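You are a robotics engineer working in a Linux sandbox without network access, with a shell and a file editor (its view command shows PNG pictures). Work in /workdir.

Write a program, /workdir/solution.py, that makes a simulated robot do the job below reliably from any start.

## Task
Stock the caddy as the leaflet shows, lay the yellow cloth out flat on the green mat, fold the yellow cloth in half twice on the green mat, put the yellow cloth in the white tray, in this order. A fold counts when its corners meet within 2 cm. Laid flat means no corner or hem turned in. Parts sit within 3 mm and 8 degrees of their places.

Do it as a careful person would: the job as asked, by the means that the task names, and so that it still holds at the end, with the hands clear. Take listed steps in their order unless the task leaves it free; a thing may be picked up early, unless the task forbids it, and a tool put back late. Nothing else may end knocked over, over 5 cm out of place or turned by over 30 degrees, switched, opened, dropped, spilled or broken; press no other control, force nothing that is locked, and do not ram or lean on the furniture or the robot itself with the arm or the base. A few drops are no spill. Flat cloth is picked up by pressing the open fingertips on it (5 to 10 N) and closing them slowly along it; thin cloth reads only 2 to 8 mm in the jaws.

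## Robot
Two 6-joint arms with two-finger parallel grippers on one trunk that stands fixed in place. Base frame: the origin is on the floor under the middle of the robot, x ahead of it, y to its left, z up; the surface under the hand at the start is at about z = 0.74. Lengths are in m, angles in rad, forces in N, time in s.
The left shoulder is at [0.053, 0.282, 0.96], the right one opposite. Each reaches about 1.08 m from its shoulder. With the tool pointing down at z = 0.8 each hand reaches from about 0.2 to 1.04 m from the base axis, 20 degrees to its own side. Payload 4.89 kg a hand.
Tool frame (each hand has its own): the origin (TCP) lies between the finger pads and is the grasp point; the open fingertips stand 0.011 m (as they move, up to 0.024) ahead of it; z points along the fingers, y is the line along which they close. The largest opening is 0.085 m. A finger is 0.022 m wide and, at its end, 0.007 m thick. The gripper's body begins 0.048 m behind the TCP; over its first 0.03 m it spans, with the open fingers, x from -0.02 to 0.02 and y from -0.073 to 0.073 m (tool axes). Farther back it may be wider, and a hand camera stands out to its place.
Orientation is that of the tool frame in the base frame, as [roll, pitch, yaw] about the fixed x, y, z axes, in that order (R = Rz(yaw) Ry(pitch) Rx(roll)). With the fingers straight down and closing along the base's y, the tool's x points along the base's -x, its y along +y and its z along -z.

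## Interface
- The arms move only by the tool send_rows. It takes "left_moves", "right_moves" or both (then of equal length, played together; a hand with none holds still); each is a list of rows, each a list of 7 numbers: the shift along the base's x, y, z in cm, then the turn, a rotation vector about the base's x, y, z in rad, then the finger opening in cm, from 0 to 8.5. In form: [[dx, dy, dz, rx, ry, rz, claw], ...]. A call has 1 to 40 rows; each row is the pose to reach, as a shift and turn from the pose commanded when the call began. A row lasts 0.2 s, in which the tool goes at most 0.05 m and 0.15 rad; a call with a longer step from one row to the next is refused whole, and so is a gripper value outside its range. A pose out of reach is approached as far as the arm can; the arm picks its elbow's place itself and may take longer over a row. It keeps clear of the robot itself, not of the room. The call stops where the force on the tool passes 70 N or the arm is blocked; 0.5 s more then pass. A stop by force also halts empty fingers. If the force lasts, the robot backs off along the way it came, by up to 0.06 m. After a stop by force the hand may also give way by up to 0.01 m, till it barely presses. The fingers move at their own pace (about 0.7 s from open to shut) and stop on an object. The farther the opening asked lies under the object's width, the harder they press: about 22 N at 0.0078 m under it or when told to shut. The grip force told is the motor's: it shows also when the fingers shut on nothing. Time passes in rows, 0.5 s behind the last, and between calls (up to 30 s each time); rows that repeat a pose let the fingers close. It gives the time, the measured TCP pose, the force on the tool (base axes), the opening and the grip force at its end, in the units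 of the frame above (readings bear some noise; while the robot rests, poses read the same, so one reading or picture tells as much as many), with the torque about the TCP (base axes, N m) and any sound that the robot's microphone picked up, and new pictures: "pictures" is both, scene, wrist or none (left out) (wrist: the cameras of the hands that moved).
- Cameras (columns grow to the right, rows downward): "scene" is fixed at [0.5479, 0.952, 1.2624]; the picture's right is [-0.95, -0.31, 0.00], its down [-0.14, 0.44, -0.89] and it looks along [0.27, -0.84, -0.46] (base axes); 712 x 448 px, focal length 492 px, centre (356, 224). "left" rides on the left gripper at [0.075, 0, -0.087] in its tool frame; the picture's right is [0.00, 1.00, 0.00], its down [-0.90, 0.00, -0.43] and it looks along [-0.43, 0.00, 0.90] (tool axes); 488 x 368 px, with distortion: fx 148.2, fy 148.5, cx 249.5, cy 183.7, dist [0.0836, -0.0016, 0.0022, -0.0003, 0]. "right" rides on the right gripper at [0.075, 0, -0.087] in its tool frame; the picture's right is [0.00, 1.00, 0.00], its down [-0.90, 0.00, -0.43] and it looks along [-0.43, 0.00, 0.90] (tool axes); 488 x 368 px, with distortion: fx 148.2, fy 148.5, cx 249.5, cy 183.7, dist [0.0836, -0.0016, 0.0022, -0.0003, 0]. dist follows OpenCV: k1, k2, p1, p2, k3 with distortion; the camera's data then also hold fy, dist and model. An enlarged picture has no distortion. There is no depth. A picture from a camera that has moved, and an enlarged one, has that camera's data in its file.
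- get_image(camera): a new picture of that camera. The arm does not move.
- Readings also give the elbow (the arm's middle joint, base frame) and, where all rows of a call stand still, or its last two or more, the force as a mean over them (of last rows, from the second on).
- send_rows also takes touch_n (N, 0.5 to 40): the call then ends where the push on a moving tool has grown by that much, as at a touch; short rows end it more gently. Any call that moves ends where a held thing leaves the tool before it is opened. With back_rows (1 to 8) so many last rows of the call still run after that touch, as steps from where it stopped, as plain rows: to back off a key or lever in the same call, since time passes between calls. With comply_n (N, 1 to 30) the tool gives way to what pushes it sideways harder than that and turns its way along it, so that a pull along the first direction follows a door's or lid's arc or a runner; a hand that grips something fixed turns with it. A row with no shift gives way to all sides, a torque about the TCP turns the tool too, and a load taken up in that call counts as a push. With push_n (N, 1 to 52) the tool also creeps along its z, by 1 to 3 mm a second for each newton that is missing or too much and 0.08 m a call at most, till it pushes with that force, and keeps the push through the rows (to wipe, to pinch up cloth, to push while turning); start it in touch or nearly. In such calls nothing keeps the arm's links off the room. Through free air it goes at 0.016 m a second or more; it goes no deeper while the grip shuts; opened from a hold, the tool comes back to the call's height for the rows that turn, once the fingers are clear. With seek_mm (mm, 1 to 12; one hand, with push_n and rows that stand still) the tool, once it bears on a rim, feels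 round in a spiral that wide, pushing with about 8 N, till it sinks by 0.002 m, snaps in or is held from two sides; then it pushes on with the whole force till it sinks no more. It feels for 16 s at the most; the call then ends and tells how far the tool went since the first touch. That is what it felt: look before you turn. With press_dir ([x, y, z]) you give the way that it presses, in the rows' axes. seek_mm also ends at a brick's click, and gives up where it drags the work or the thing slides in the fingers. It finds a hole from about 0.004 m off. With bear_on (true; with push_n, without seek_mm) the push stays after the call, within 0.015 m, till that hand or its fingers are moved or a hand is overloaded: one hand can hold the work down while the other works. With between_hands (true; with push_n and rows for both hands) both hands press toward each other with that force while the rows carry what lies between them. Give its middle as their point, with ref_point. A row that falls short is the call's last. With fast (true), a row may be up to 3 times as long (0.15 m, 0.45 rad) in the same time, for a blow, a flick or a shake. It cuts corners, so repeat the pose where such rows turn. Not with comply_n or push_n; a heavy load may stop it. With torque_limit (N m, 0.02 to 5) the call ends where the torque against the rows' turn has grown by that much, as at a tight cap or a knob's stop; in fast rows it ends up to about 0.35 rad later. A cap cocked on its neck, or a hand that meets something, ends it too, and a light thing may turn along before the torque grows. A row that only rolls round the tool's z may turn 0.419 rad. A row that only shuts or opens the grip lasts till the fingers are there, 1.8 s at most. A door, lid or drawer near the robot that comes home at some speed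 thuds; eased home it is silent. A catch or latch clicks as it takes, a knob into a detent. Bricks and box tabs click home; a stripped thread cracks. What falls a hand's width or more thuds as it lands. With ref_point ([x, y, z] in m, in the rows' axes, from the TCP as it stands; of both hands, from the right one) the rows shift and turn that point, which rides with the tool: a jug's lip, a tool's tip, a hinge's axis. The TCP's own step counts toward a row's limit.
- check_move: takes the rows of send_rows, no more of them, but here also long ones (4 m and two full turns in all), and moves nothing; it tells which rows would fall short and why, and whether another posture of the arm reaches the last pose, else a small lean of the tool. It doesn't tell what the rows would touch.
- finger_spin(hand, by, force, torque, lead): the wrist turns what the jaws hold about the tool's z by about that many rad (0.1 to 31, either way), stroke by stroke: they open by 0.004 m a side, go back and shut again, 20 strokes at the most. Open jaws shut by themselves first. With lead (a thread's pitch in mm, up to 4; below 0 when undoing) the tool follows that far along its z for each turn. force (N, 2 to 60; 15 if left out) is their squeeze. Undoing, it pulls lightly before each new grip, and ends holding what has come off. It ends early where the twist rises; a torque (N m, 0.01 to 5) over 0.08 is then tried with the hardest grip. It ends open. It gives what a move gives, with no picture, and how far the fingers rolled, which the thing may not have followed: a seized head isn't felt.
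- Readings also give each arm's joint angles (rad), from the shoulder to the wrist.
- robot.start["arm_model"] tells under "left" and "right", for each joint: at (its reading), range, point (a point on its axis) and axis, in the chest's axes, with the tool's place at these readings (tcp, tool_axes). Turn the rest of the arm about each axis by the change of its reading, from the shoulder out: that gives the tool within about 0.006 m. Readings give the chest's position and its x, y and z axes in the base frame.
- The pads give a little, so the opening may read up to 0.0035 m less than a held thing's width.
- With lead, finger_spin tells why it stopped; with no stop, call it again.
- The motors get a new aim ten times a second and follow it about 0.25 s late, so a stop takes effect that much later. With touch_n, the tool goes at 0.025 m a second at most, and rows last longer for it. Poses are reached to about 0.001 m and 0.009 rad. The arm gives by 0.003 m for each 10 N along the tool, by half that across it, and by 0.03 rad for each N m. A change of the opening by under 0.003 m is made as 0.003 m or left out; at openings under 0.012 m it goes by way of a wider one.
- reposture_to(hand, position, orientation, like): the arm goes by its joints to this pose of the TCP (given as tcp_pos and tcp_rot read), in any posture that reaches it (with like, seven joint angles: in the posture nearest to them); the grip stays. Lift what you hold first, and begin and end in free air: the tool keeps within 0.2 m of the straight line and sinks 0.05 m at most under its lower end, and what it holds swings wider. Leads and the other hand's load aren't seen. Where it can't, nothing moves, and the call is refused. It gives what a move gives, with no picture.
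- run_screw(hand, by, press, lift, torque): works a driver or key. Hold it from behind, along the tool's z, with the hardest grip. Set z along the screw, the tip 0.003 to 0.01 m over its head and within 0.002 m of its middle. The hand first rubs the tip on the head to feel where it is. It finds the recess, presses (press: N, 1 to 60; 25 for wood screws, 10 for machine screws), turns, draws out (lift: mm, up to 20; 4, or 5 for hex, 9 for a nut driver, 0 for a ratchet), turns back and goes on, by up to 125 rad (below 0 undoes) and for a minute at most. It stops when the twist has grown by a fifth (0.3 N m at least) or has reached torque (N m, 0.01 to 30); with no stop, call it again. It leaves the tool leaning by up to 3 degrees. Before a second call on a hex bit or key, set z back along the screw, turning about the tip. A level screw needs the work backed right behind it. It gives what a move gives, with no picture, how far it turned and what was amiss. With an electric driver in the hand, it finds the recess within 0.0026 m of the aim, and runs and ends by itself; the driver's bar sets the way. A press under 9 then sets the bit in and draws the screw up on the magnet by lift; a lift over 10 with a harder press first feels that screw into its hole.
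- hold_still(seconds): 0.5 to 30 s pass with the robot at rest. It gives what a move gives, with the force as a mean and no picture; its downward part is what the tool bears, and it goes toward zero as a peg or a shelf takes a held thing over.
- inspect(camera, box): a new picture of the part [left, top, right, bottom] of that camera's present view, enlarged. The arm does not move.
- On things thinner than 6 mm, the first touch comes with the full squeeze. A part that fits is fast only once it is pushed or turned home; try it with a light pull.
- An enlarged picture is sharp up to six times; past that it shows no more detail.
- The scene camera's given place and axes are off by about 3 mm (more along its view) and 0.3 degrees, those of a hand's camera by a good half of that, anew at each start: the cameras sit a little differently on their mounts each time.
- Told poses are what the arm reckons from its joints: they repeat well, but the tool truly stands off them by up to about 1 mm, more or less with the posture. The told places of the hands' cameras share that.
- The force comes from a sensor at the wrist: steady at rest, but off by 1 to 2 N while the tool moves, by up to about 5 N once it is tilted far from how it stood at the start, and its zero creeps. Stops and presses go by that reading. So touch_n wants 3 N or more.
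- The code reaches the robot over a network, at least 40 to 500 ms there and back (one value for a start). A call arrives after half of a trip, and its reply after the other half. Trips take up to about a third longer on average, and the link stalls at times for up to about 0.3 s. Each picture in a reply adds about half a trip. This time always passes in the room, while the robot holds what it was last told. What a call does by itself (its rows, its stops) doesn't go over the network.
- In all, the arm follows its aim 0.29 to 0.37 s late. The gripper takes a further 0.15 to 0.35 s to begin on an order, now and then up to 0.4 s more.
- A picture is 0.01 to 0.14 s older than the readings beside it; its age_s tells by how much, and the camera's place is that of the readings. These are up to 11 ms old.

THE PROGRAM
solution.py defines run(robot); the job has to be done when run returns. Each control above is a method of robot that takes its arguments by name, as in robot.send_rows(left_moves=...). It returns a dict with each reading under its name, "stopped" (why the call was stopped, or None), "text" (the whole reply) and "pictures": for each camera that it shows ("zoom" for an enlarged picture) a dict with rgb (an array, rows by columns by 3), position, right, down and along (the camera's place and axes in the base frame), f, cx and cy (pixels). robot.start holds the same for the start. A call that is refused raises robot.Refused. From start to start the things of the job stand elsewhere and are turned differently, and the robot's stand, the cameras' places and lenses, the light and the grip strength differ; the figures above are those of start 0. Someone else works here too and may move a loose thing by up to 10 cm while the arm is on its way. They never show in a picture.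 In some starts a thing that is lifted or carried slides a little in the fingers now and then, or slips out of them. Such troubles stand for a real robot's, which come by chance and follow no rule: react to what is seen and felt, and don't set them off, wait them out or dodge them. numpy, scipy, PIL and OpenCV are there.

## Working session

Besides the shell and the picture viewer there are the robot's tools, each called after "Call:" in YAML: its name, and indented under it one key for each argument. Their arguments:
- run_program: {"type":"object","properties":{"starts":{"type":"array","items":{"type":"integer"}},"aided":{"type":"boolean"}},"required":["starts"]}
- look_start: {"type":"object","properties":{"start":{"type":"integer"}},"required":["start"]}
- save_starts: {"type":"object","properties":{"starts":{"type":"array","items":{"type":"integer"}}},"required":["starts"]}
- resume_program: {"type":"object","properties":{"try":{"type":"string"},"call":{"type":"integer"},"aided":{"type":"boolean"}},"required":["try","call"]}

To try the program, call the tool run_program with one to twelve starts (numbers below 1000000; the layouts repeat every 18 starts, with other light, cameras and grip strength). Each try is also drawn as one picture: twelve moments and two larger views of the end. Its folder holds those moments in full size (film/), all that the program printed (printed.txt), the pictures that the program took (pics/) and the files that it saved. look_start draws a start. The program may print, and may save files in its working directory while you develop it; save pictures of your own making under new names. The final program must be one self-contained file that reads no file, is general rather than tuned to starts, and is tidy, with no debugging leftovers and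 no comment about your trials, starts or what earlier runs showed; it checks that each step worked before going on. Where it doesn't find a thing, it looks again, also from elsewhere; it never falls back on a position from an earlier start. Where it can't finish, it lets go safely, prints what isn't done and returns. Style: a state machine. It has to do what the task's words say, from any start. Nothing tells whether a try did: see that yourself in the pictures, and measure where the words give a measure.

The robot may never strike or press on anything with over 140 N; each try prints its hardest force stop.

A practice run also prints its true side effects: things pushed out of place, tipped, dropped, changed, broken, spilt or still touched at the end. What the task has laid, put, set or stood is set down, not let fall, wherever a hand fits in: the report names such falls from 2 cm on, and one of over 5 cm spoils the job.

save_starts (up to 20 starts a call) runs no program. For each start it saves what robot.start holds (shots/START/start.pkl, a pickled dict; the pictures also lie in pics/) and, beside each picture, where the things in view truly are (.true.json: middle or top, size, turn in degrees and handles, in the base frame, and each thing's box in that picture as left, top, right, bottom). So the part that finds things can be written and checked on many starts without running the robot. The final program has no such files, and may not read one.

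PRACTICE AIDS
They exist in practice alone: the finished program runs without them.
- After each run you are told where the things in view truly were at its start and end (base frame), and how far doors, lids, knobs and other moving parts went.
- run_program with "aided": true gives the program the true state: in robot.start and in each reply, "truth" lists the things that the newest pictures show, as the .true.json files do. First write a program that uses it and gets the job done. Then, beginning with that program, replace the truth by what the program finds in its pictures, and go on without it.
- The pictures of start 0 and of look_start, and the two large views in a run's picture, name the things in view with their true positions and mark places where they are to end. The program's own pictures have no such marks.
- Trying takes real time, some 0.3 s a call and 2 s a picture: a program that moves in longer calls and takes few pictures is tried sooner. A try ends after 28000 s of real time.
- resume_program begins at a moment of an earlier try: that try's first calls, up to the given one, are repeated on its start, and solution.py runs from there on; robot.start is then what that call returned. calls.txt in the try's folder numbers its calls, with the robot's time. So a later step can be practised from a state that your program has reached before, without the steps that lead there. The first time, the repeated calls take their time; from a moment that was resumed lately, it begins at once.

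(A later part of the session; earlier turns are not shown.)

View /workdir/tmp/m.png

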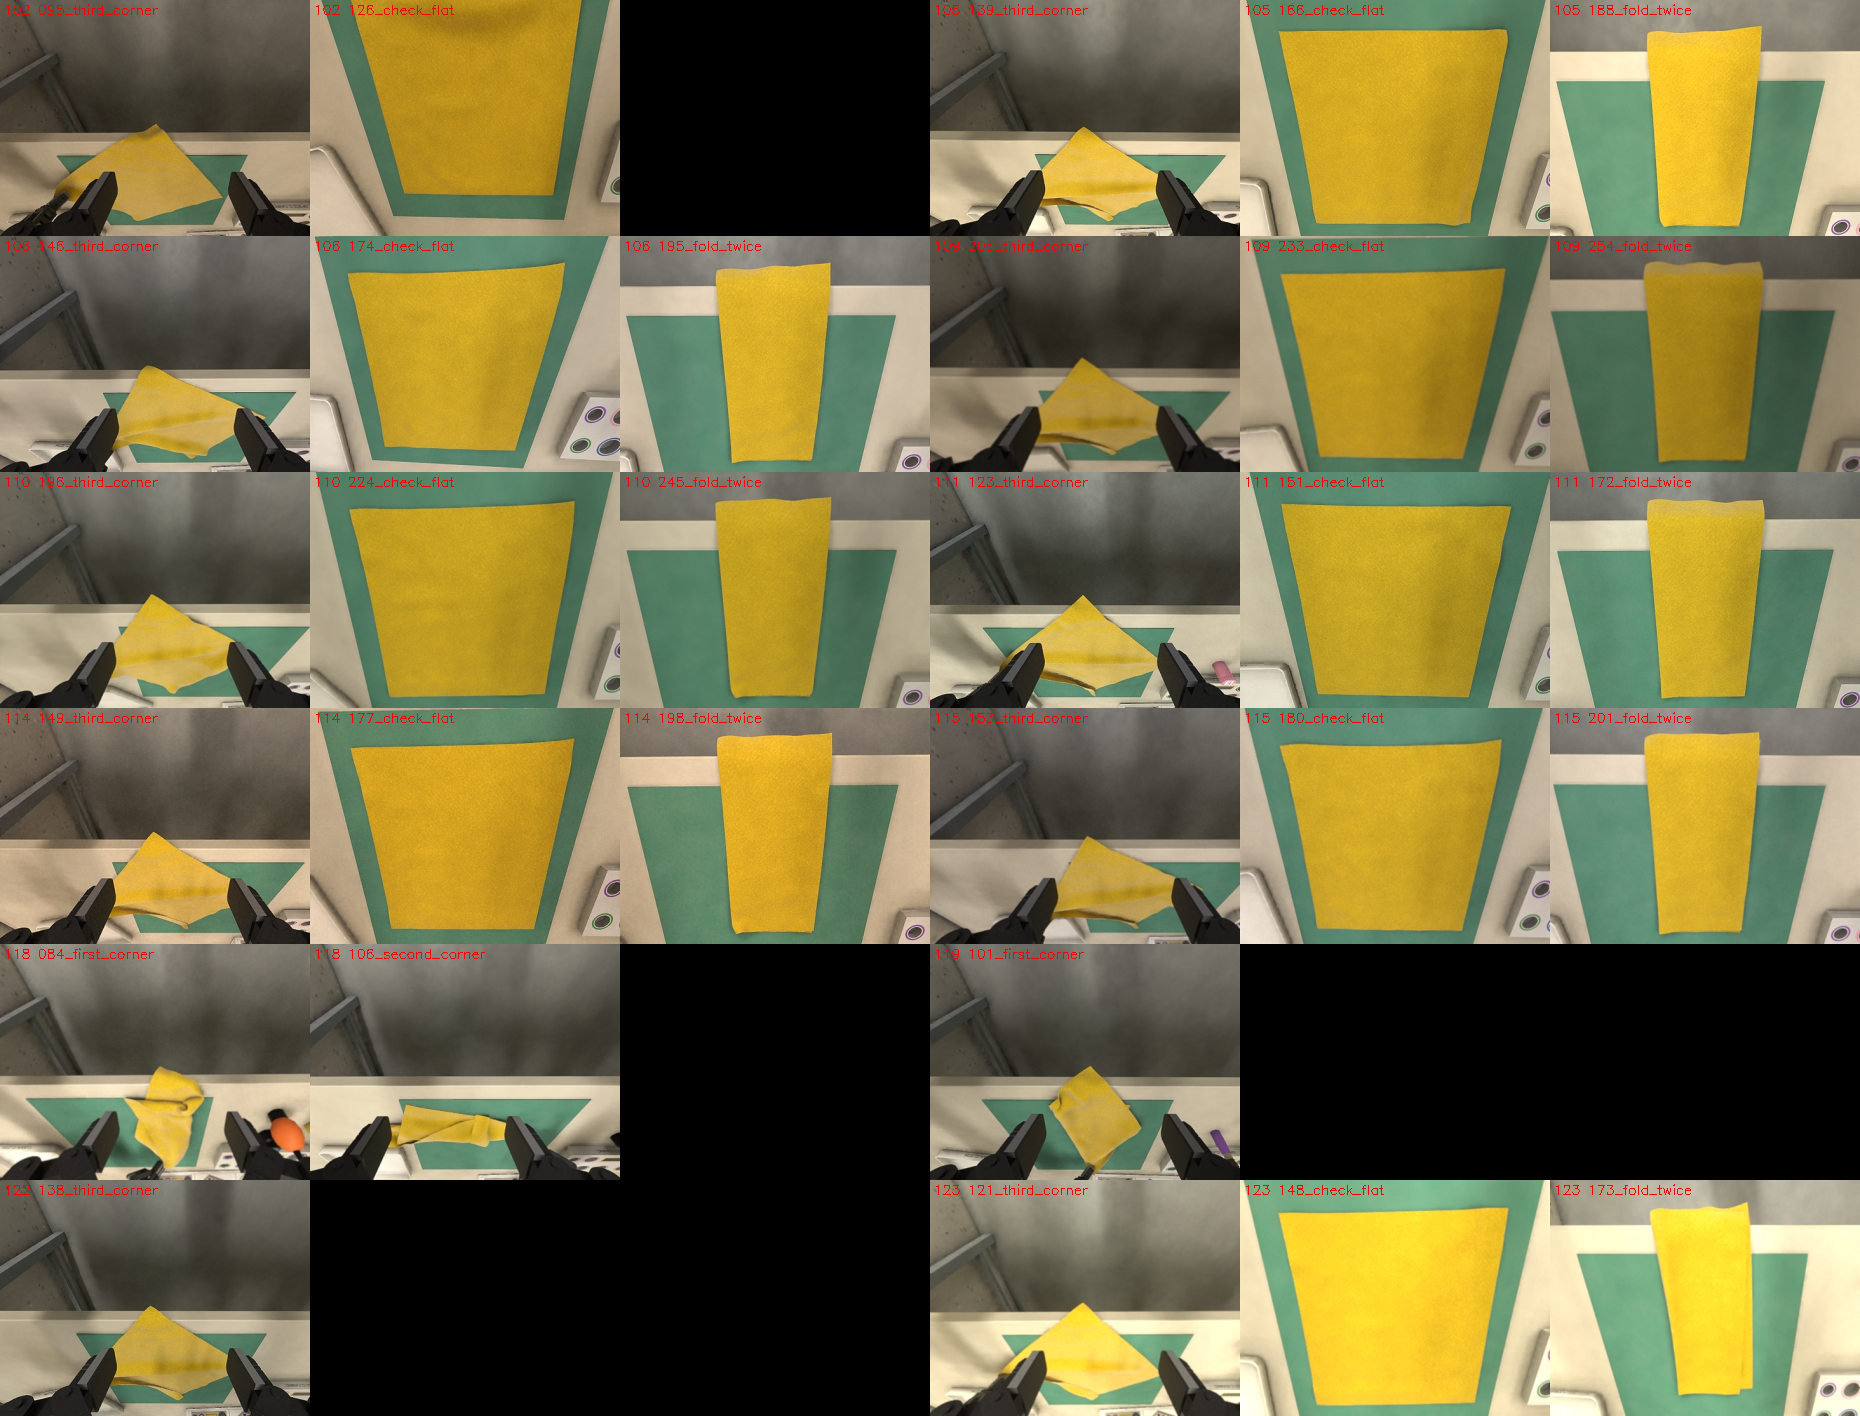

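```bash
cd /workdir && f(){ sed -E 's/t=[0-9.]+ //; s/, /,/g' | cut -c1-${1:-250}; }; for s in 105 109; do echo "== $s"; grep -B5 "^FAIL" runs/065_start$s/log.txt | f 420; done; echo == 106; grep -B12 "^FAIL" runs/065_start106/log.txt | f 330; echo == 119; grep -B8 "^FAIL" runs/065_start119/log.txt | f; echo == 122; grep -B15 "^FAIL" runs/065_start122/log.txt | f; echo == 123;  grep -A24 "STATE fold_once" runs/065_start123/log.txt | f; echo == 105; grep -A12 "STATE fold_once" runs/065_start105/log.txt | f;  grep -h -A6 "STATE fold_once" runs/065_start1*/log.txt | grep TORQUE | f
```

```text
== 105
  #188 zoom left fold_twice
   cloth [5,10,291,296,298,303] [[0.871,0.068,0.743],[0.866,0.068,0.745],[0.568,0.069,0.744],[0.575,0.063,0.74]] 0.52 0.761
RES sheet [5,10,291,296,298,303] [[0.871,0.068,0.743],[0.866,0.068,0.745],[0.568,0.069,0.744],[0.575,0.063,0.74]] 0.52 0.761
SHEET Sheet([ 0.72  -0.001] L[148. 299. 147. 289.] a[95,93,88,88] g[4.7 4.1 4.1 1.4] r0.7)
STRAY [0.0238]
FAIL fold_twice the corners of the first fold don't meet
== 109
   cloth [2,8,282,284,288,290] [[0.915,0.067,0.743],[0.908,0.068,0.747],[0.626,0.065,0.718],[0.628,0.064,0.718]] 0.49 0.752
RES sheet [2,8,282,284,288,290] [[0.915,0.067,0.743],[0.908,0.068,0.747],[0.626,0.065,0.718],[0.628,0.064,0.718]] 0.49 0.752
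SHEET Sheet([ 0.77  -0.007] L[150. 283. 146. 281.] a[80,88,96,89] g[1.1 3.6 5.9 2.9] r2.5)
STRAY [0.0176]
OVER [0.0121 0.0102]
FAIL fold_twice the fold's end doesn't overhang as it should
== 106
RES sheet [6,8,287,292,295,300] [[0.92,0.022,0.743],[0.915,0.022,0.746],[0.62,0.019,0.734],[0.628,0.018,0.735]] 0.51 0.752
SHEET Sheet([ 0.771 -0.05 ] L[150. 300. 150. 293.] a[81,87,93,91] g[1.5 3.6 4.6 2.8] r0.9)
STRAY [0.0229]
OVER [0.0231 0.0134]
  #196 l:[0.5908,0.1027,0.9233] F[-0.2,0.2,-0.4] w0.0853 g0.0
  #197 l:[0.5662,0.0397,0.8382] F[-0.6,1.3,-1.3] w0.0653 g0.1 r:[0.5647,-0.1457,0.8379] F[-1.7,0.2,-0.2] w0.0653 g0.1
  #198 l:[0.6335,0.007,0.7297] F[-0.7,1.1,-2.5] w0.0653 g0.0 r:[0.6335,-0.1125,0.7302] F[-2.6,0.7,-0.2] w0.0653 g0.0
  #199 l:[0.6287,0.0078,0.7661] F[-0.6,1.0,-2.6] w0.0553 g0.1 r:[0.6292,-0.1134,0.765] F[-2.0,0.5,-0.4] w0.0553 g0.0
  #200 l:[0.6155,0.0098,0.7559] F[-0.6,0.8,-2.1] w0.0127 g3.9 r:[0.6155,-0.1151,0.757] F[-1.7,0.6,-0.1] w0.012 g0.2
  #201 l:[0.6137,0.01,0.7514] F[-0.9,0.5,-1.7] w0.008 g26.2 r:[0.6136,-0.1159,0.7514] F[-1.9,1.2,0.5] w0.0025 g31.1
  #202 l:[0.6135,0.0111,0.7806] F[-0.6,0.6,-2.5] w0.008 g25.8 r:[0.613,-0.1154,0.7807] F[-1.7,0.3,-0.3] w0.0025 g30.7
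EDGE {'left': 0.008,'right': 0.0025} 1.1 0.0
FAIL fold_twice the corners are curled up in the jaws
== 119
SLANT 0.4154
  #51 l:[0.5148,0.1089,0.8382] F[0.3,1.0,-0.5] w0.0651 g0.1
  #52 l:[0.5751,0.109,0.7282] F[-0.3,0.6,-0.4] w0.0651 g0.1
  #53 l:[0.5686,0.1085,0.7636] F[0.6,0.7,-0.7] w0.0543 g0.1
  #54 l:[0.5568,0.1091,0.7519] F[0.1,0.6,0.0] w0.0117 g0.1
  #55 l:[0.5544,0.109,0.7454] F[0.1,0.6,0.2] w0.0 g27.4
  #56 l:[0.5628,0.1096,0.7754] F[-0.3,0.9,-0.4] w0.0 g27.4
EDGE {'left': 0.0} 1.35 0.0076
FAIL first_corner missed the overhanging cloth
--
SLANT 0.0329
  #102 l:[0.5151,0.0024,0.8384] F[0.4,0.8,-0.6] w0.0651 g0.0
  #103 l:[0.5716,0.0023,0.7275] F[0.5,0.3,-0.4] w0.0651 g0.0
  #104 l:[0.5635,0.0025,0.7616] F[0.3,0.3,-1.0] w0.0552 g0.0
  #105 l:[0.5513,0.0031,0.7488] F[0.8,0.5,0.3] w0.0121 g0.0
  #106 l:[0.5503,0.0024,0.7434] F[0.4,0.3,0.3] w0.0 g27.8
  #107 l:[0.5623,0.003,0.773] F[0.3,0.9,-0.5] w0.0 g27.5
EDGE {'left': 0.0} 1.45 0.0118
FAIL first_corner missed the overhanging cloth
== 122
  #138 zoom left third_corner
   cloth [219,272,275,289,346,393] [[0.783,-0.271,0.794],[0.915,-0.033,0.755],[0.757,0.118,0.748],[0.579,-0.108,0.718]] 0.85 0.794
overhang 0.0368 -0.1033 C([ 0.552 -0.104] a74 b4.8 f6.3 r1.99)
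CORNER C([ 0.552 -0.104] a74 b4.8 f6.3 r1.99) 0.2812
SLANT 0.6312
  #139 l:[0.5192,-0.1017,0.8374] F[0.3,-0.8,-1.9] w0.0648 g0.1
  #140 l:[0.5755,-0.1022,0.7274] F[1.4,1.2,-2.4] w0.0648 g0.0
  #141 l:[0.5708,-0.102,0.7624] F[2.1,1.6,-2.2] w0.0547 g0.1
  #142 l:[0.5631,-0.1021,0.7488] F[1.9,1.4,-1.3] w0.0116 g0.1
  #143 l:[0.5632,-0.1022,0.7441] F[2.6,1.4,-1.2] w0.0024 g4.4
  #144 l:[0.5656,-0.1021,0.772] F[1.7,1.3,-2.0] w0.0024 g4.4
EDGE {'left': 0.0024} 1.45 0.0028
  #145 l:[0.5655,-0.1021,0.7725] F[1.3,1.3,-2.2] w0.0204 g0.1
  #146 l:[0.526,-0.1024,0.8545] F[1.3,1.6,-1.4] w0.0204 g0.0
  #147 r:[0.826,-0.3166,0.7941] F[0.3,0.3,-0.7] w0.0015 g38.0
FAIL third_corner the third corner doesn't trail open
== 123
STATE fold_once 254.0
  #149 l:[0.8234,0.1314,0.9227] F[-0.3,-0.5,0.4] w0.0852 g0.1 r:[0.8298,-0.1652,0.9229] F[-0.1,0.4,-0.8] w0.0849 g0.0
  #150 l:[0.8236,0.1177,0.7751] F[-0.2,-0.1,0.7] w0.0441 g0.1 r:[0.8297,-0.1518,0.7752] F[0.2,0.2,0.5] w0.0441 g0.0
  #151 l:[0.824,0.1179,0.7662] F[-2.0,0.6,9.8] w0.0444 g2.1 r:[0.8297,-0.1519,0.7657] F[-1.4,-0.4,9.7] w0.0441 g0.9
TORQUE [[0.06,0.13,0.02],[-0.05,0.14,0.02]] [[3.141,0.002,1.595],[3.136,-0.004,1.59]]
  #152 l:[0.8236,0.1178,0.7683] F[0.2,-2.4,8.5] w0.0264 g2.4 r:[0.8294,-0.1519,0.7677] F[-3.2,1.0,8.2] w0.0261 g2.9
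  #153 l:[0.8237,0.1174,0.7689] F[-1.3,-0.7,7.1] w0.0129 g2.7 r:[0.8299,-0.152,0.7681] F[-2.0,-0.3,7.8] w0.0123 g2.6
  #154 l:[0.8235,0.1173,0.7687] F[-1.4,-0.3,7.5] w0.0024 g40.5 r:[0.83,-0.1519,0.7679] F[0.9,0.6,9.0] w0.0075 g4.5
  #155 l:[0.8233,0.1181,0.7892] F[-0.4,-1.2,-1.1] w0.0024 g40.6 r:[0.8292,-0.1523,0.7882] F[-0.3,0.3,0.0] w0.0024 g32.1
PINCH {'left': 0.0024,'right': 0.0024}
  #156 l:[0.8064,0.1157,0.9455] F[-0.2,-0.4,-1.2] w0.0024 g40.6 r:[0.8065,-0.1496,0.9462] F[0.0,0.1,-0.3] w0.0024 g31.7
  #157 l:[0.8068,0.1192,0.9453] F[-0.3,-1.1,-0.8] w0.0024 g40.5 r:[0.8064,-0.1532,0.945] F[0.0,0.5,0.0] w0.0024 g31.8
  #158 l:[0.8058,0.1216,0.9454] F[0.3,-3.8,-0.5] w0.0024 g41.3 r:[0.8059,-0.1558,0.9459] F[-0.5,3.1,0.3] w0.0024 g31.9
SPAN F 0.2794
  #159 l:[0.6244,0.0793,0.9456] F[3.3,-3.5,-0.6] w0.0024 g40.5 r:[0.8207,-0.1177,0.9447] F[-3.6,3.4,-0.2] w0.0024 g32.4
  #160 l:[0.5837,0.087,0.9356] F[5.0,-0.6,-0.8] w0.0024 g40.6 r:[0.8586,0.0841,0.9348] F[-5.7,0.1,-0.3] w0.0024 g32.6
  #161 l:[0.5836,-0.0749,0.7759] F[6.0,1.0,0.6] w0.0024 g40.9 r:[0.8624,-0.0741,0.7754] F[-6.6,0.9,-0.8] w0.0024 g31.9
  #162 l:[0.5844,-0.0744,0.7761] F[-1.3,1.1,0.2] w0.0204 g0.0 r:[0.8617,-0.0728,0.7749] F[0.2,1.4,0.2] w0.0204 g0.1
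  #163 l:[0.5807,-0.1004,0.87] F[-1.7,1.9,0.5] w0.0204 g0.0 r:[0.8644,-0.1016,0.8707] F[0.4,0.9,-0.3] w0.0204 g0.2
  #164 l:[0.624,0.0789,0.9654] F[0.3,-1.2,-0.1] w0.0204 g0.0 r:[0.8213,-0.1184,0.9651] F[-0.2,0.4,-0.4] w0.0204 g0.1
STATE fold_twice 293.7
  #165 r:[0.5494,-0.3999,1.0231] F[-0.2,0.3,0.4] w0.0852 g0.1
  #166 l:[0.6841,-0.0191,1.0626] F[-0.1,0.1,-1.1] w0.0852 g0.0
  #167 zoom left fold_twice
   cloth [13,31,284,296,296,308] [[0.863,0.088,0.743],[0.876,0.06,0.743],[0.58,0.067,0.736],[0.568,0.066,0.73]] 0.53 0.757
== 105
STATE fold_once 259.4
  #167 l:[0.814,0.1263,0.9233] F[-0.5,-0.2,0.3] w0.0851 g0.1 r:[0.8146,-0.1671,0.9234] F[-0.4,-0.5,0.3] w0.0851 g0.2
  #168 l:[0.8141,0.1125,0.7749] F[-0.5,-0.5,0.3] w0.0441 g0.1 r:[0.8149,-0.154,0.7746] F[-0.1,-0.4,1.1] w0.0435 g0.0
  #169 l:[0.8142,0.1124,0.7644] F[-2.8,0.8,11.5] w0.0452 g3.1 r:[0.8146,-0.1541,0.7662] F[-0.4,-0.1,2.2] w0.0441 g0.2
TORQUE [[0.08,0.01,0.0],[0.0,-0.04,0.01]] [[-3.139,-0.002,1.574],[3.134,0.0,1.573]]
  #170 l:[0.8141,0.1124,0.7645] F[-2.4,0.2,8.2] w0.0448 g1.9 r:[0.8147,-0.1541,0.7659] F[-1.2,-0.5,8.4] w0.0441 g0.8
TORQUE [[0.11,-0.05,0.01],[-0.01,0.08,0.01]] [[-3.139,-0.002,1.576],[3.136,0.0,1.572]]
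  #171 l:[0.8142,0.1124,0.7663] F[-1.3,0.1,7.9] w0.0268 g2.4 r:[0.8144,-0.1539,0.7675] F[-1.9,-0.8,8.7] w0.026 g3.1
  #172 l:[0.8144,0.1125,0.767] F[0.6,-1.6,7.3] w0.012 g0.1 r:[0.8149,-0.1537,0.768] F[-1.9,-0.7,8.7] w0.0116 g2.9
  #173 l:[0.8135,0.1125,0.7667] F[-2.6,0.0,7.8] w0.0036 g6.0 r:[0.8153,-0.1538,0.7681] F[0.7,1.0,7.9] w0.0021 g36.6
  #174 l:[0.8133,0.1126,0.7871] F[0.0,-0.1,-0.6] w0.0029 g3.8 r:[0.8142,-0.1543,0.7888] F[-0.5,0.3,0.3] w0.0021 g36.9
PINCH {'left': 0.0029,'right': 0.0021}
  #175 l:[0.7941,0.1102,0.9462] F[0.3,-0.3,-0.5] w0.0029 g3.9 r:[0.7944,-0.1516,0.9455] F[-0.2,-0.2,0.1] w0.0021 g36.4
TORQUE [[0.08,0.01,0.0],[0.0,-0.04,0.01]] [[-3.139,-0.002,1.574],[3.134,0.0,1.573]]
TORQUE [[0.11,-0.05,0.01],[-0.01,0.08,0.01]] [[-3.139,-0.002,1.576],[3.136,0.0,1.572]]
TORQUE [[-0.11,0.01,0.0],[-0.09,0.05,-0.02]] [[3.138,-0.004,1.593],[3.138,-0.002,1.589]]
TORQUE [[0.0,0.1,0.02],[-0.06,0.0,0.0]] [[3.142,-0.003,1.574],[3.142,0.002,1.578]]
TORQUE [[0.1,0.13,0.0],[-0.02,0.33,0.0]] [[3.142,0.002,1.585],[3.141,-0.002,1.588]]
TORQUE [[-0.01,-0.04,0.02],[-0.15,0.15,-0.01]] [[-3.14,-0.004,1.556],[-3.141,0.002,1.566]]
TORQUE [[-0.17,0.08,-0.02],[0.03,0.15,0.05]] [[-3.142,-0.002,1.592],[3.138,0.004,1.59]]
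TORQUE [[0.19,0.11,-0.01],[-0.1,0.21,-0.01]] [[-3.142,0.003,1.576],[-3.14,0.0,1.578]]
TORQUE [[0.06,0.13,0.02],[-0.05,0.14,0.02]] [[3.141,0.002,1.595],[3.136,-0.004,1.59]]
```

```bash
cd /workdir && cat tmp/sub.py && cat build.py && wc -l src/*.py && cat src/main.py
```

```text
def sub(f,a,b):
    f='src/'+f+'.py'; s=open(f).read(); assert s.count(a)==1,(f,a,s.count(a)); open(f,'w').write(s.replace(a,b))
import sys,re
final='--final' in sys.argv
parts=[a for a in sys.argv[1:] if not a.startswith('--')]
txt='\n\n'.join(open(f'src/{p}.py').read() for p in parts)
if final:
    txt='\n'.join(l for l in txt.split('\n') if not l.rstrip().endswith('#dbg'))
    txt=re.sub(r'\n{4,}','\n\n\n',txt)
open('solution.py','w').write(txt)
compile(txt,'solution.py','exec')
print('built',len(txt.split('\n')),'lines')
   334 src/base.py
    80 src/base0.py
   239 src/cl3.py
   233 src/cl4.py
   259 src/cl5.py
    19 src/clear.py
   443 src/cloth.py
    48 src/clv.py
    42 src/colour.py
    16 src/drive.py
    25 src/exp1.py
    22 src/exp10.py
    28 src/exp11.py
    30 src/exp12.py
    44 src/exp13.py
    35 src/exp14.py
    37 src/exp15.py
    41 src/exp16.py
    31 src/exp17.py
    30 src/exp18.py
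    21 src/exp19.py
    93 src/exp2.py
    24 src/exp20.py
    12 src/exp21.py
     9 src/exp22.py
    32 src/exp23.py
    10 src/exp24.py
    28 src/exp25.py
    26 src/exp26.py
    46 src/exp27.py
    21 src/exp28.py
    11 src/exp29.py
   213 src/exp3.py
    86 src/exp30.py
    13 src/exp31.py
    12 src/exp32.py
    24 src/exp4.py
    29 src/exp5.py
    51 src/exp6.py
    16 src/exp7.py
    24 src/exp8.py
    49 src/exp9.py
    23 src/f2.py
   205 src/hands.py
   290 src/items.py
     1 src/keys.py
    32 src/main.py
    12 src/res.py
   181 src/sight.py
     1 src/st.py
   401 src/stock.py
     1 src/var.py
  4033 total


# ---------------------------------------------------------------- the job

PATIENCE = 1800         # seconds after which a failed step is no longer tried anew


def carry_out(job, refusal):
    """Runs a job's states to their end. A failed state leads to its recovery; tells whether it got there."""
    state, in_a_row, late = job.begin, 0, False
    while state:
        log("STATE", state.__name__, job.rig.last["time"]); job.rig.state = state.__name__  #dbg
        if in_a_row > 3 or (late and not in_a_row):
            return False
        try:
            state, in_a_row = state(), 0
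        except (Failure, refusal, ValueError) as why:
            print(f"{state.__name__}: {why}")
            log("FAIL", state.__name__, why)  #dbg
            if isinstance(why, ValueError): import traceback; log(traceback.format_exc())  #dbg
            state, in_a_row, late = job.recover, in_a_row + 1, job.rig.last["time"] > PATIENCE
    return True


def run(robot):
    rig = Rig(robot)
    jobs = Stocking(rig), ClothWork(rig)
    for job in jobs:
        if not carry_out(job, robot.Refused):
            print("Not done:", ", ".join(step for job in jobs for step in job.missing()))
            return
    print("All done.")
```

```bash
cd /workdir && cat src/cloth.py
```

```text
class ClothWork:
    """The states in which the cloth is spread, folded and put away. Each one returns the next.

    A pinch from above creases a corner for good, so corners are taken only where they overhang the bench's edge.
    """

    TRAIL = heading(-0.35)      # the way in which the cloth is first drawn over the edge

    def __init__(self, rig):
        self.rig, self.hands = rig, Hands(rig)
        self.mat = self.edge = self.tray = self.sheet = self.creased = None
        self.trail_yaw, self.pinches, self.pulled, self.done = 0.0, 0, False, 0
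        self.slant = {}     # for each hand, the angle between its fingers and the hem that trailed its corner

    def missing(self):
        return ["laying the cloth out flat", "folding it twice", "putting it in the tray"][self.done:]

    def begin(self):
        """Finds the mat, the bench's edge and the tray."""
        hands = self.hands
        hands.go(right=[hands.park("right")])
        for x, y in ((0.78, 0.0), (0.84, -0.08), (0.74, 0.1)):
            view = hands.look("left", vec(x, y, 1.07), 0.1, (x - 0.22, y - 0.27), (x + 0.3, y + 0.27))
            found = find_mat(view, self.rig.palette["left"])
            if found:
                break
        else:
            raise Failure("the mat doesn't show")
        self.mat, self.edge = found
        hands.wall = self.mat[1] - 0.55
        log('BENCH', self.mat, self.edge, true_thing(self.rig, 'green mat'))  #dbg
        hands.go(left=[hands.park("left")])
        self.find_tray()
        return self.pick_up

    def find_tray(self):
        guess = self.tray.middle if self.tray else self.mat + (0.17, -0.33)
        for offset in ((0, 0), (0.05, -0.08), (-0.08, 0.08)):
            low, high = guess + offset - 0.25, guess + offset + 0.25
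            view = self.hands.look("right", at(guess + offset - (0.09, 0), 1.0), 0.35, low, high)
            tray = Tray(view, self.rig.palette["right"], low, high)
            log('TRAY', tray.score, tray.middle, tray.yaw, true_thing(self.rig, 'white tray'))  #dbg
            if tray.score > 0.4:
                self.tray = tray
                return tray
        raise Failure("the tray doesn't show")

    def find_cloth(self):
        """The cloth's outline from close above, wherever it lies beside the caddy."""
        low, high = (self.edge - 0.08, self.mat[1] - 0.7), self.mat + (0.35, 0.22)
        for y in (-0.22, -0.42, 0.0):
            try:
                place = vec(self.edge + 0.15, self.mat[1] + y, 1.1)
                points = self.hands.outline("right", place, 0.15, low, high).points
                near, far = points.min(0) - 0.04, points.max(0) + 0.04
                return self.hands.outline("right", at((near + far) / 2 - (0.04, 0), 1.0), 0.2, near, far)
            except Failure as why:
                trouble = why
        raise trouble

    def hem_spots(self, outline):
        """Spots on a hem a little way from a corner, as (flaw, place, yaw, bearing of the farthest corner)."""
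        for corner in outline.corners():
            for way in (1, -1):
                for distance in (74, 59):
                    point, along, _ = outline.line(corner.index, way, distance - 24, distance + 25)
                    inward, yaw = way * across(along), wrap(bearing(along) - QUARTER, math.pi)
                    point = point + (0.013 + 0.004 * (self.pinches % 3)) * inward
                    fingers = point + np.outer((-0.036, 0.036), along)
                    if (fingers[:, 0].min() > self.edge + 0.006 and self.tray.outside(fingers).min() > 0.02
                            and point[1] > self.hands.wall + 0.105
                            and self.hands.least_lean("right", at(point, MAT_Z + 0.08), tool(yaw))[0] == 0):
                        rough = outline.line(corner.index, way, 5, distance + 20)[2]
                        away = 0 if self.creased is None else length(corner.tip - self.creased)
                        yield (corner.flaw + rough / 0.001 - distance / 30 - away / 0.02, point, yaw,
                               bearing(0.75 * along + inward))

    def pick_up(self):
        """Pinches a hem near a corner: hung from there, the cloth has one corner lowest and another next."""
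        outline = self.find_cloth()
        inner = np.vstack([outline.middle, (outline.middle + outline.points[::20]) / 2])
        middle = math.inf, inner[np.minimum(abs(self.tray.outside(inner)), 0.06).argmax()], 0.0, math.pi
        spots = sorted(self.hem_spots(outline), key=lambda spot: spot[0]) or [middle]
        _, point, yaw, farthest = spots[3 * (self.pinches // 2) % len(spots)]
        flips = [y for y in (yaw, wrap(yaw + math.pi)) if abs(y) < 2.6]
        yaw = min(flips, key=lambda y: abs(wrap(y + bearing(-self.TRAIL) - farthest - 0.5)))
        log('HEM', point, yaw, farthest, outline.corners())  #dbg
        self.pinches += 1
        self.hands.pinch(right=(point, yaw))
        self.creased = None
        self.trail_yaw = wrap(yaw + bearing(-self.TRAIL) - farthest)
        return self.first_corner

    def take_corner(self, holder, taker, y, least):
        """Pulls the cloth until its trailing corner just overhangs, and takes that with the other hand.

        Tells whether it did: the corner has to lie open, and at least `least` from the holding hand.
        """
        hands, side = self.hands, SIDES[taker]
        held = side * hands.tip(holder)[1]

        def pull(distance):
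            way = unit(hands.tip(holder)[:2] - tip)
            goal = hands.tip(holder) + at(way, 0) * distance / max(way[0], 0.6)
            goal[1] = min(goal[1], self.mat[1] + 0.145)     # clear of the caddy
            hands.go(**{holder: [(goal, self.rig.rot(holder))]}, step=0.02)

        dragged = False
        for _ in range(24):
            place = vec(self.edge - 0.09, side * max(side * y + 0.02, min(held + 0.1, -0.02)), 0.87)
            low, high = (self.edge - 0.13, y - 0.18), (self.edge + 0.1, y + 0.18)
            outline = hands.outline(taker, place, 0.35, low, high)
            tip = outline.points[outline.points[:, 0].argmin()]
            overhang, y = self.edge - tip[0], tip[1]
            corner = outline.corner_near(tip)
            square = 1.12 < corner.angle < 1.95 and corner.blunt < 0.006 and abs(corner.tip[0] - tip[0]) < 0.01
            ready = square and 0.022 < self.edge - corner.tip[0] < 0.053
            log('overhang', overhang, y, corner)  #dbg
            most = 0.032 if corner.droops else 0.046        # the jaws would fold a drooping tip under
            if overhang > (most if ready else 0.022):
                pull(max(0.6 * (overhang - 0.04), 0.006 if ready else 0.009))
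            elif square and not (ready or dragged) and overhang > -0.035:
                dragged, shift = True, vec(overhang - 0.038, 0)
                band = outline.points[abs(outline.points[:, 0] - tip[0] - 0.05) < 0.002]
                hands.go(**{holder: [(hands.tip(holder) + at(shift, 0), self.rig.rot(holder))]}, step=0.02)
                hands.drag(taker, (band.min(0) + band.max(0)) / 2, shift)
            else:
                break
        distance, y = length((corner.tip if ready else tip) - hands.tip(holder)[:2]), corner.tip[1]
        log('CORNER', corner, distance)  #dbg
        if distance < least - 0.025:
            raise Failure("the cloth hangs bunched")
        if ready and (distance < least or side * (y - hands.tip(holder)[1]) < -0.085):
            return False
        if ready:
            self.slant[taker] = abs(bearing(hands.tip(holder)[:2] - corner.tip))
            log('SLANT', self.slant[taker])  #dbg
            body = outline.points[outline.points[:, 0] < self.edge - 0.006, 1].mean()
            hands.take_overhang(self.edge, comb=max(overhang - (0.026 if corner.droops else 0.034), 0),
                                **{taker: (y + np.clip(body - y, -0.006, 0.006), QUARTER)})
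            if self.rig.width(taker) < hands.DOUBLED:
                return True
            hands.release(taker)
        pull(0.05)          # the bench's edge opens a tip that is turned under
        return False

    def first_corner(self):
        """Trails the hanging cloth over the bench's edge, where the left hand takes its last corner."""
        hands = self.hands
        start = vec(self.edge - 0.06, 0.1)
        hands.go(right=[(at(hands.tip("right"), 1.1), tool(hands.yaw["right"]))])
        for twist in (0.0, 0.9, -0.9, 1.8, -1.8):
            hands.go(right=hands.swivel("right", at(start + 0.14 * self.TRAIL, 1.16), wrap(self.trail_yaw + twist)))
            marks = ((0, 1.16, 0), (0, 0.97, 0), (0.2, 0.8, 0.3), (0.27, 0.775, 0.6))
            hands.go(right=[(at(start + run * self.TRAIL, z), leaned(tool(hands.yaw["right"]), (0, 1), lean))
                            for run, z, lean in marks], step=0.035)
            if self.take_corner("right", "left", start[1] - 0.04, SIDE):
                self.pinches = 0
                return self.second_corner
            hands.go(left=[hands.park("left")])
        raise Failure("no corner trails open")

    def second_corner(self):
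        """Stretches the cloth from the pinch to that corner and trails it again: a corner next to it comes last."""
        hands = self.hands
        middle, turned = hands.join(0.35, 0.35)
        hands.span -= 0.02
        hands.yaw = {"left": 0.0, "right": max(hands.yaw["right"] - turned, -hands.YAW_LIMIT)}
        turned = min(turned, 1.2)
        hands.pair((middle, 0.1, 0), turned=turned)

        def mark(x, height, lean=0.0):
            return vec(self.edge + x, self.mat[1] - 0.08), height, lean

        hands.pair(mark(0.08, 0.29), turned=turned / 2)
        hands.stretch(mark(0.08, 0.29), 0.4)
        log('SPAN PC', hands.span)  #dbg
        depth = SIDE ** 2 / max(hands.span + 0.025, SIDE + 0.005)
        hands.pair(mark(-0.07, 0.29), mark(-0.07, 0.08), mark(0.05, 0.06), mark(depth - 0.12, 0.02, -0.3), step=0.035)
        y = hands.tip("left")[1] - math.sqrt(SIDE ** 2 - depth ** 2)
        hands.release("right", opening=0.03)
        if not self.take_corner("left", "right", y, 0.7 * SIDE):
            raise Failure("the second corner doesn't trail open")
        return self.third_corner

    def lift_hem(self, taker, *inward):
        """Lifts the two corners that are held, and tells whether they are the ends of a hem."""
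        hands = self.hands
        lifts = {hand: [(hands.tip(hand) + 0.07 * UP, self.rig.rot(hand))] for hand in HANDS}
        lifts[taker] = [(hands.tip(taker) + (0.03, 0, 0.07), leaned(tool(QUARTER), (1, 0), 0.6))]
        hands.go(**lifts)
        _, turned = hands.join(*inward)
        hands.span = min(hands.span - 0.02, 0.225)
        middle = vec(self.edge + 0.11, self.mat[1] - 0.03)
        hands.pair((middle, 0.2, 0), turned=turned / 2)
        taut = hands.stretch((middle, 0.33, 0), SIDE)
        log('SPAN', hands.span, taut)  #dbg
        hands.span -= 0.007
        return taut and hands.span > SIDE - 0.065

    def third_corner(self):
        """The first corner may be twisted by now, so the left hand changes it for the one under the second."""
        hands, slant = self.hands, -0.9
        self.lift_hem("right", 0.35, 0.35)
        way, goal = heading(slant), vec(self.edge - 0.042, max(self.mat[1], 0.0))
        marks = ((-0.1, 0.33, 0), (-0.07, 0.26, 0), (0.035, 0.19, 0), (0.14, 0.12, 0), (0.275, 0.03, -0.2))
        hands.pair(*[(goal + run * way + across(way) * hands.span / 2, height, lean) for run, height, lean in marks],
                   turned=slant, step=0.035)
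        hands.release("left", opening=0.03)
        if not self.take_corner("right", "left", goal[1], 0.75 * SIDE):
            raise Failure("the third corner doesn't trail open")
        hands.yaw["right"] = -QUARTER
        return self.lay_out

    def lay_out(self):
        """Lifts the cloth by that hem and lays it on the mat, from the far side to the near."""
        hands = self.hands
        if not self.lift_hem("left", *np.clip((QUARTER - self.slant["left"], self.slant["right"]), 0.5, 0.8)):
            raise Failure("the hands don't hold the two ends of a hem")

        def mark(x, height, lean):
            return self.mat + (x, 0), height, lean

        hands.pair(mark(0.02, 0.33, 0.3), mark(0.18, 0.315, 0.6), step=0.03, hold=3)
        hands.pair(mark(0.17, 0.28, 0.6), mark(0.02, 0.135, 0.6), mark(-0.09, 0.03, 0.75), mark(-0.135, 0.014, 0.8),
                   step=0.035)
        hands.release(*HANDS)
        return self.check_flat

    def measure(self, x, width, depth):
        """Looks at the cloth on the mat around `x`. It has to be a clean sheet within these limits along y and x."""
        hands, (low, high) = self.hands, np.transpose([width, depth] * 2)
        hands.go(right=[hands.park("right")])
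        for place in (vec(x - 0.03, self.mat[1], 1.04), vec(x + 0.05, self.mat[1] + 0.06, 1.06)):
            points = hands.outline("left", place, 0.1, (self.edge - 0.06, self.mat[1] - 0.24), self.mat + 0.21).points
            outline = hands.outline("left", place, 0.1, points.min(0) - 0.02, points.max(0) + 0.02)
            self.sheet = sheet = Sheet(outline)
            truth(self.rig, 'sheet'); log('SHEET', sheet)  #dbg
            if np.all((low < sheet.lengths) & (sheet.lengths < high)) and sheet.rough < 0.003:
                if not outline.stray_edge():
                    return sheet
                break
        raise Failure("the cloth doesn't lie as it should")

    def check_flat(self):
        """Looks at the spread cloth and smooths out curled corners."""
        hands, limits = self.hands, (self.mat[0], (0.28, 0.31), (0.28, 0.31))
        sheet = self.measure(*limits)
        curled = [key for key in sheet.turned_in if sheet.gap[key] < 0.014]
        for key in curled:
            hand, other = HANDS[::key[1]]
            hands.go(**{other: [hands.park(other)]})
            hands.unfurl(hand, sheet.corner[key], unit(sheet.corner[key] - sheet.middle))
        if curled:
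            sheet = self.measure(*limits)
        if np.any(np.abs([*sheet.corner.values()] - self.mat) > MAT_HALF + 0.003):
            raise Failure("the cloth lies partly off the mat")
        if sheet.turned_in:
            self.creased = sheet.corner[sheet.turned_in[0]]
            raise Failure("a corner is turned in")
        self.done = 1
        return self.fold_once

    def fold_once(self):
        """Lifts the cloth by its middle line and lays it doubled, one end just over the bench's edge."""
        hands, corner = self.hands, self.sheet.corner
        half = SIDE / 2 - 0.002     # from the far corners, as slack gathers at the near
        ends = {hand: corner[1, side] + half * unit(corner[-1, side] - corner[1, side]) for hand, side in SIDES.items()}
        line = unit(ends["left"] - ends["right"])
        yaw = -QUARTER
        hands.go(**{hand: [(at(ends[hand], 0.9), tool(yaw))] for hand in HANDS})
        hands.pinch(**{hand: (ends[hand] - side * 0.013 * line, yaw + bearing(line) - QUARTER)
                       for hand, side in SIDES.items()})
        middle, _ = hands.join(0, 0)
        hands.yaw = {hand: yaw for hand in HANDS}
        hands.span -= 0.005
        hands.stretch((middle - (0.02, 0), 0.18, 0), SIDE - 0.01)
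        log('SPAN F', hands.span)  #dbg

        def mark(y, height, lean):
            return vec(self.edge + SIDE / 2 - 0.023, self.mat[1] - y), height, lean

        hands.pair(mark(0.0, 0.18, 0), turned=-yaw / 2)
        hands.pair(mark(-0.11, 0.17, 0.2), turned=-yaw, hold=2)
        hands.pair(mark(-0.1, 0.125, 0.3), mark(0.0, 0.035, 0.6), mark(0.04, 0.016, 0.7), turned=-yaw, step=0.025)
        hands.release(*HANDS)
        hands.pair(mark(0.0, 0.2, 0), turned=-yaw / 2)
        return self.fold_twice

    def fold_twice(self):
        """Takes the overhanging end, both layers, and carries it over onto the far end."""
        hands = self.hands
        sheet = self.measure(self.edge + 0.12, (0.137, 0.155), (0.28, 0.312))
        if max(sheet.gap[1, 1], abs(sheet.lengths[1] - sheet.lengths[3])) > 0.0085 or sheet.gap[-1, 1] > 0.011:
            raise Failure("the corners of the first fold don't meet")
        corner = sheet.corner
        near, far = ([corner[end, side] for side in (1, -1)] for end in (-1, 1))
        overhang = self.edge - np.array(near)[:, 0]
        log('OVER', overhang)  #dbg
        if overhang.min() < 0.011 or overhang.max() > 0.036:
            raise Failure("the fold's end doesn't overhang as it should")
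        hands.go(left=[(vec(self.edge - 0.05, near[0][1] + 0.08, 0.9), tool())])
        hands.take_overhang(self.edge, 0.15, **{hand: (corner[-1, side][1] - side * 0.015, -side * QUARTER)
                                                for hand, side in SIDES.items()})
        if self.rig.width("left") > 0.006:
            raise Failure("the corners are curled up in the jaws")
        start = hands.join(0.15, 0.15)[0]
        turned = sum(bearing(left - right) - QUARTER for left, right in (near, far))
        flap = max(overhang.mean(), SIDE + self.edge - np.mean(far, 0)[0] - 0.006)      # it looks shorter if it droops
        goal = np.mean(far, 0) + (-0.0065 - flap, 0.002)        # the top layers will creep back when towed
        for share, height, lean in ((0.13, 0.08, 0.8), (0.4, 0.125, 0.3), (0.68, 0.115, -0.1), (0.89, 0.05, -0.15)):
            hands.pair((start + share * (goal - start), height, lean), turned=share * turned, step=0.02)
        hands.pair((goal, 0.012, -0.1), turned=turned, step=0.02, hold=1)
        hands.go(**{h: [(hands.tip(h) + (0.008, 0, 0), self.rig.rot(h), 0.018)] for h in HANDS}, hold=1)
        hands.go(**{h: [(hands.tip(h) + away, self.rig.rot(h)) for away in ((0.025, 0, 0.002), (0.03, 0, 0.07))]
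                    for h in HANDS}, step=0.01)
        return self.check_folds

    def tow_marks(self):
        """The places and heights that lead over the tray's corner, and the hand's lean at the last of them."""
        middle, diagonal = self.tray.middle, self.tray.yaw - QUARTER / 2
        gate = middle - math.sqrt(2) * TRAY_HALF * heading(diagonal)
        wide = np.clip(0.5 * (diagonal - bearing(gate - self.sheet.corner[-1, -1])), 0, 0.35)
        marks = [at(origin + run * heading(diagonal + veer), TRAY_Z + height) for origin, run, veer, height in (
            (gate, -0.13, wide, 0.02), (gate, -0.035, wide, 0.036), (gate, 0, 0, 0.047), (middle, -0.06, 0, 0.047),
            (middle, 0, 0, 0.04), (middle, 0.055, -0.17, 0.025), (middle, 0.078, -0.17, 0.011))]
        return marks, self.hands.least_lean("right", marks[-1], tool(diagonal - 0.17))[0]

    def pull_tray(self):
        """Draws the tray a little nearer by its front wall."""
        hands, tray = self.hands, self.tray
        ahead, rot = heading(tray.yaw), tool(tray.yaw)
        spot = tray.middle - (TRAY_HALF - 0.035) * ahead
        hands.go(right=[(at(spot, z), rot, 0.07) for z in (0.84, RIM_Z + 0.01)])
        rot = self.rig.rot("right")
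        hands.go(right=[(at(spot, TRAY_Z + 0.004), rot)], touch_n=10)
        hands.go(right=[(at(spot - 0.055 * ahead, TRAY_Z + 0.004), rot)], touch_n=20)
        hands.go(right=[(at(spot - 0.04 * ahead, z), rot) for z in (TRAY_Z + 0.006, 0.84)])
        self.pulled = True
        self.find_tray()

    def check_folds(self):
        """The top layers must neither end short of the corner that lies under them nor pass far beyond it."""
        lowest = self.sheet.corner[1, 1]
        sheet = self.measure(self.edge + 0.2, (0.137, 0.165), (0.137, 0.16))
        log('SHORT', sheet.shortfall(1, 1), sheet.corner[1, 1] - lowest)  #dbg
        if max(sheet.shortfall(1, 1), length(sheet.corner[1, 1] - lowest)) > MEETING:
            raise Failure("the corners of the second fold don't meet")
        self.done = 2
        self.hands.go(left=[self.hands.park("left")])
        self.find_tray()
        if self.tow_marks()[1] > 0.6 and not self.pulled:
            self.pull_tray()
        return self.put_away

    def put_away(self):
        """Tows the folded cloth into the tray by the corner at which its outer layer wraps the others."""
        hands, corner = self.hands, self.sheet.corner
        behind = unit(corner[1, 1] - corner[-1, -1])
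        spot, rot = corner[-1, -1] + 0.022 * behind, tool(bearing(-behind))
        hands.go(right=[(at(spot, MAT_Z + height), rot, 0.074) for height in (0.1, 0.04, -0.004)], hold=1)
        hands.scrape(["right"], (0.074, 0.059, 0.044, 0.022, 0), 5)
        log('TOWGRIP', self.rig.width('right'), self.tow_marks()[1]); truth(self.rig, 'grip')  #dbg
        if self.rig.width("right") < 0.0028:
            raise Failure("missed the folded cloth")
        marks = self.tow_marks()[0]
        marks.insert(0, at(spot + 0.02 * unit(unit(marks[0][:2] - spot) - behind), MAT_Z + 0.017))
        path, here, trailer = [], at(spot, MAT_Z), spot + 0.06 * behind
        for mark in marks:
            for place in np.linspace(here, mark, math.ceil(length(mark - here) / 0.014) + 1)[1:]:
                ahead = unit(place[:2] - trailer)
                trailer = place[:2] - 0.06 * ahead
                path.append((place, tool(bearing(ahead))))
            here = mark
        hands.go(right=path, swing=0.1)
        truth(self.rig, 'tow')  #dbg
        hands.release("right", opening=0.026)
        truth(self.rig, 'let')  #dbg
        ridge, rot = marks[-1] - 0.012 * at(ahead, 0), tool(bearing(across(ahead)))
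        hands.go(right=[(ridge + 0.07 * UP, rot, 0.0), (ridge + 0.035 * UP, rot)], hold=1)
        self.rig.move(right=[hands.pose("right", ridge, rot)], touch_n=6)
        truth(self.rig, 'pat')  #dbg
        hands.go(right=[(ridge + 0.09 * UP, rot)])
        return self.even_corners

    def even_corners(self):
        """Towing draws the top layer back from the open corner. That shows from the side, and is eased out again."""
        hands, tray = self.hands, self.find_tray()
        aside = at(tray.middle + (0.11, 0) + 0.2 * heading(max(tray.yaw, 0.1) + 2.25), 0.93)
        for allowed in (*np.linspace(0.0135, 0.0185, 6), math.inf):
            outline = hands.outline("right", aside, 0.35, tray.middle - 0.14, tray.middle + 0.14, TRAY_Z + 0.004)
            sheet = Sheet(outline, tray.yaw)
            tip, shortfall, (inset, sideways) = sheet.corner[-1, 1], sheet.shortfall(-1, 1), sheet.insets(-1, 1)
            truth(self.rig, 'even'); log('EVEN', sheet, shortfall)  #dbg
            if not (allowed < shortfall < 0.036 and length(inset) > 0.011):
                break
            inward = across(unit(inset)) * np.sign(across(inset) @ (sheet.middle - tip))
            rims = [tip - sideways + run * inward for run in (0.014, 0.024, 0.034)]
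            rim = next((rim for rim in rims if tray.outside(rim) < -0.01), None)       # with room for a finger
            if rim is None:
                break
            hands.ease("right", rim, inset)
        if shortfall > MEETING:
            raise Failure("the corners have come apart")
        return self.check_tray

    def check_tray(self):
        """The cloth has to lie inside the rim, and still folded."""
        hands, middle = self.hands, self.tray.middle
        outline = hands.outline("right", at(middle - (0.09, 0), 0.95), 0.35, middle - 0.16, middle + 0.16, RIM_Z)
        truth(self.rig, 'tray'); log('INTRAY', self.tray.outside(outline.points).max())  #dbg
        if self.tray.outside(outline.points).max() > 0.004:
            raise Failure("the cloth hangs out of the tray")
        if outline.stray_edge():
            raise Failure("the folds have come apart")
        self.done = 3
        hands.go(right=[hands.park("right")])
        return None

    def recover(self):
        """Trails what is still held over the bench's edge onto the mat, and clears the hands away."""
        hands, rig, self.done = self.hands, self.rig, 0
        holder = next((hand for hand in ("right", "left") if hands.holds(hand)), None)
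        for hand in HANDS:
            if hand != holder:
                rig.move(**{hand: [(None, None, max(rig.grip[hand], 0.03))]}, hold=1)
            if hands.tip(hand)[2] < 0.85:
                back = rig.pos(hand) - (0.04, 0, 0) * rig.rot(hand)[:, 2]
                rig.move(**{hand: [(back, None, None), (back + 0.1 * UP, None, None)]}, step=0.02)
        for hand in HANDS:
            if hand != holder:
                aside = vec(self.edge - 0.06, np.clip(hands.tip(hand)[1] + SIDES[hand] * 0.1, -0.4, 0.4), 0.96)
                hands.go(**{hand: [(aside, tool()), hands.park(hand)]})
        if holder:
            start, end = vec(self.edge - 0.06, -SIDES[holder] * 0.1), self.mat + (0.145, SIDES[holder] * 0.12)
            marks = ((0.3, 1.17), (0, 1.17), (0, 1.0), (0.45, 0.81), (0.8, 0.78), (1, 0.765))
            way = [(at(start + share * (end - start), z), tool()) for share, z in marks]
            hands.go(**{holder: [(at(hands.tip(holder), 1.1), tool()), *way]}, step=0.035)
            hands.release(holder, opening=0.03)
            hands.go(**{holder: [hands.park(holder)]})
        return self.pick_up if self.tray else self.begin
```

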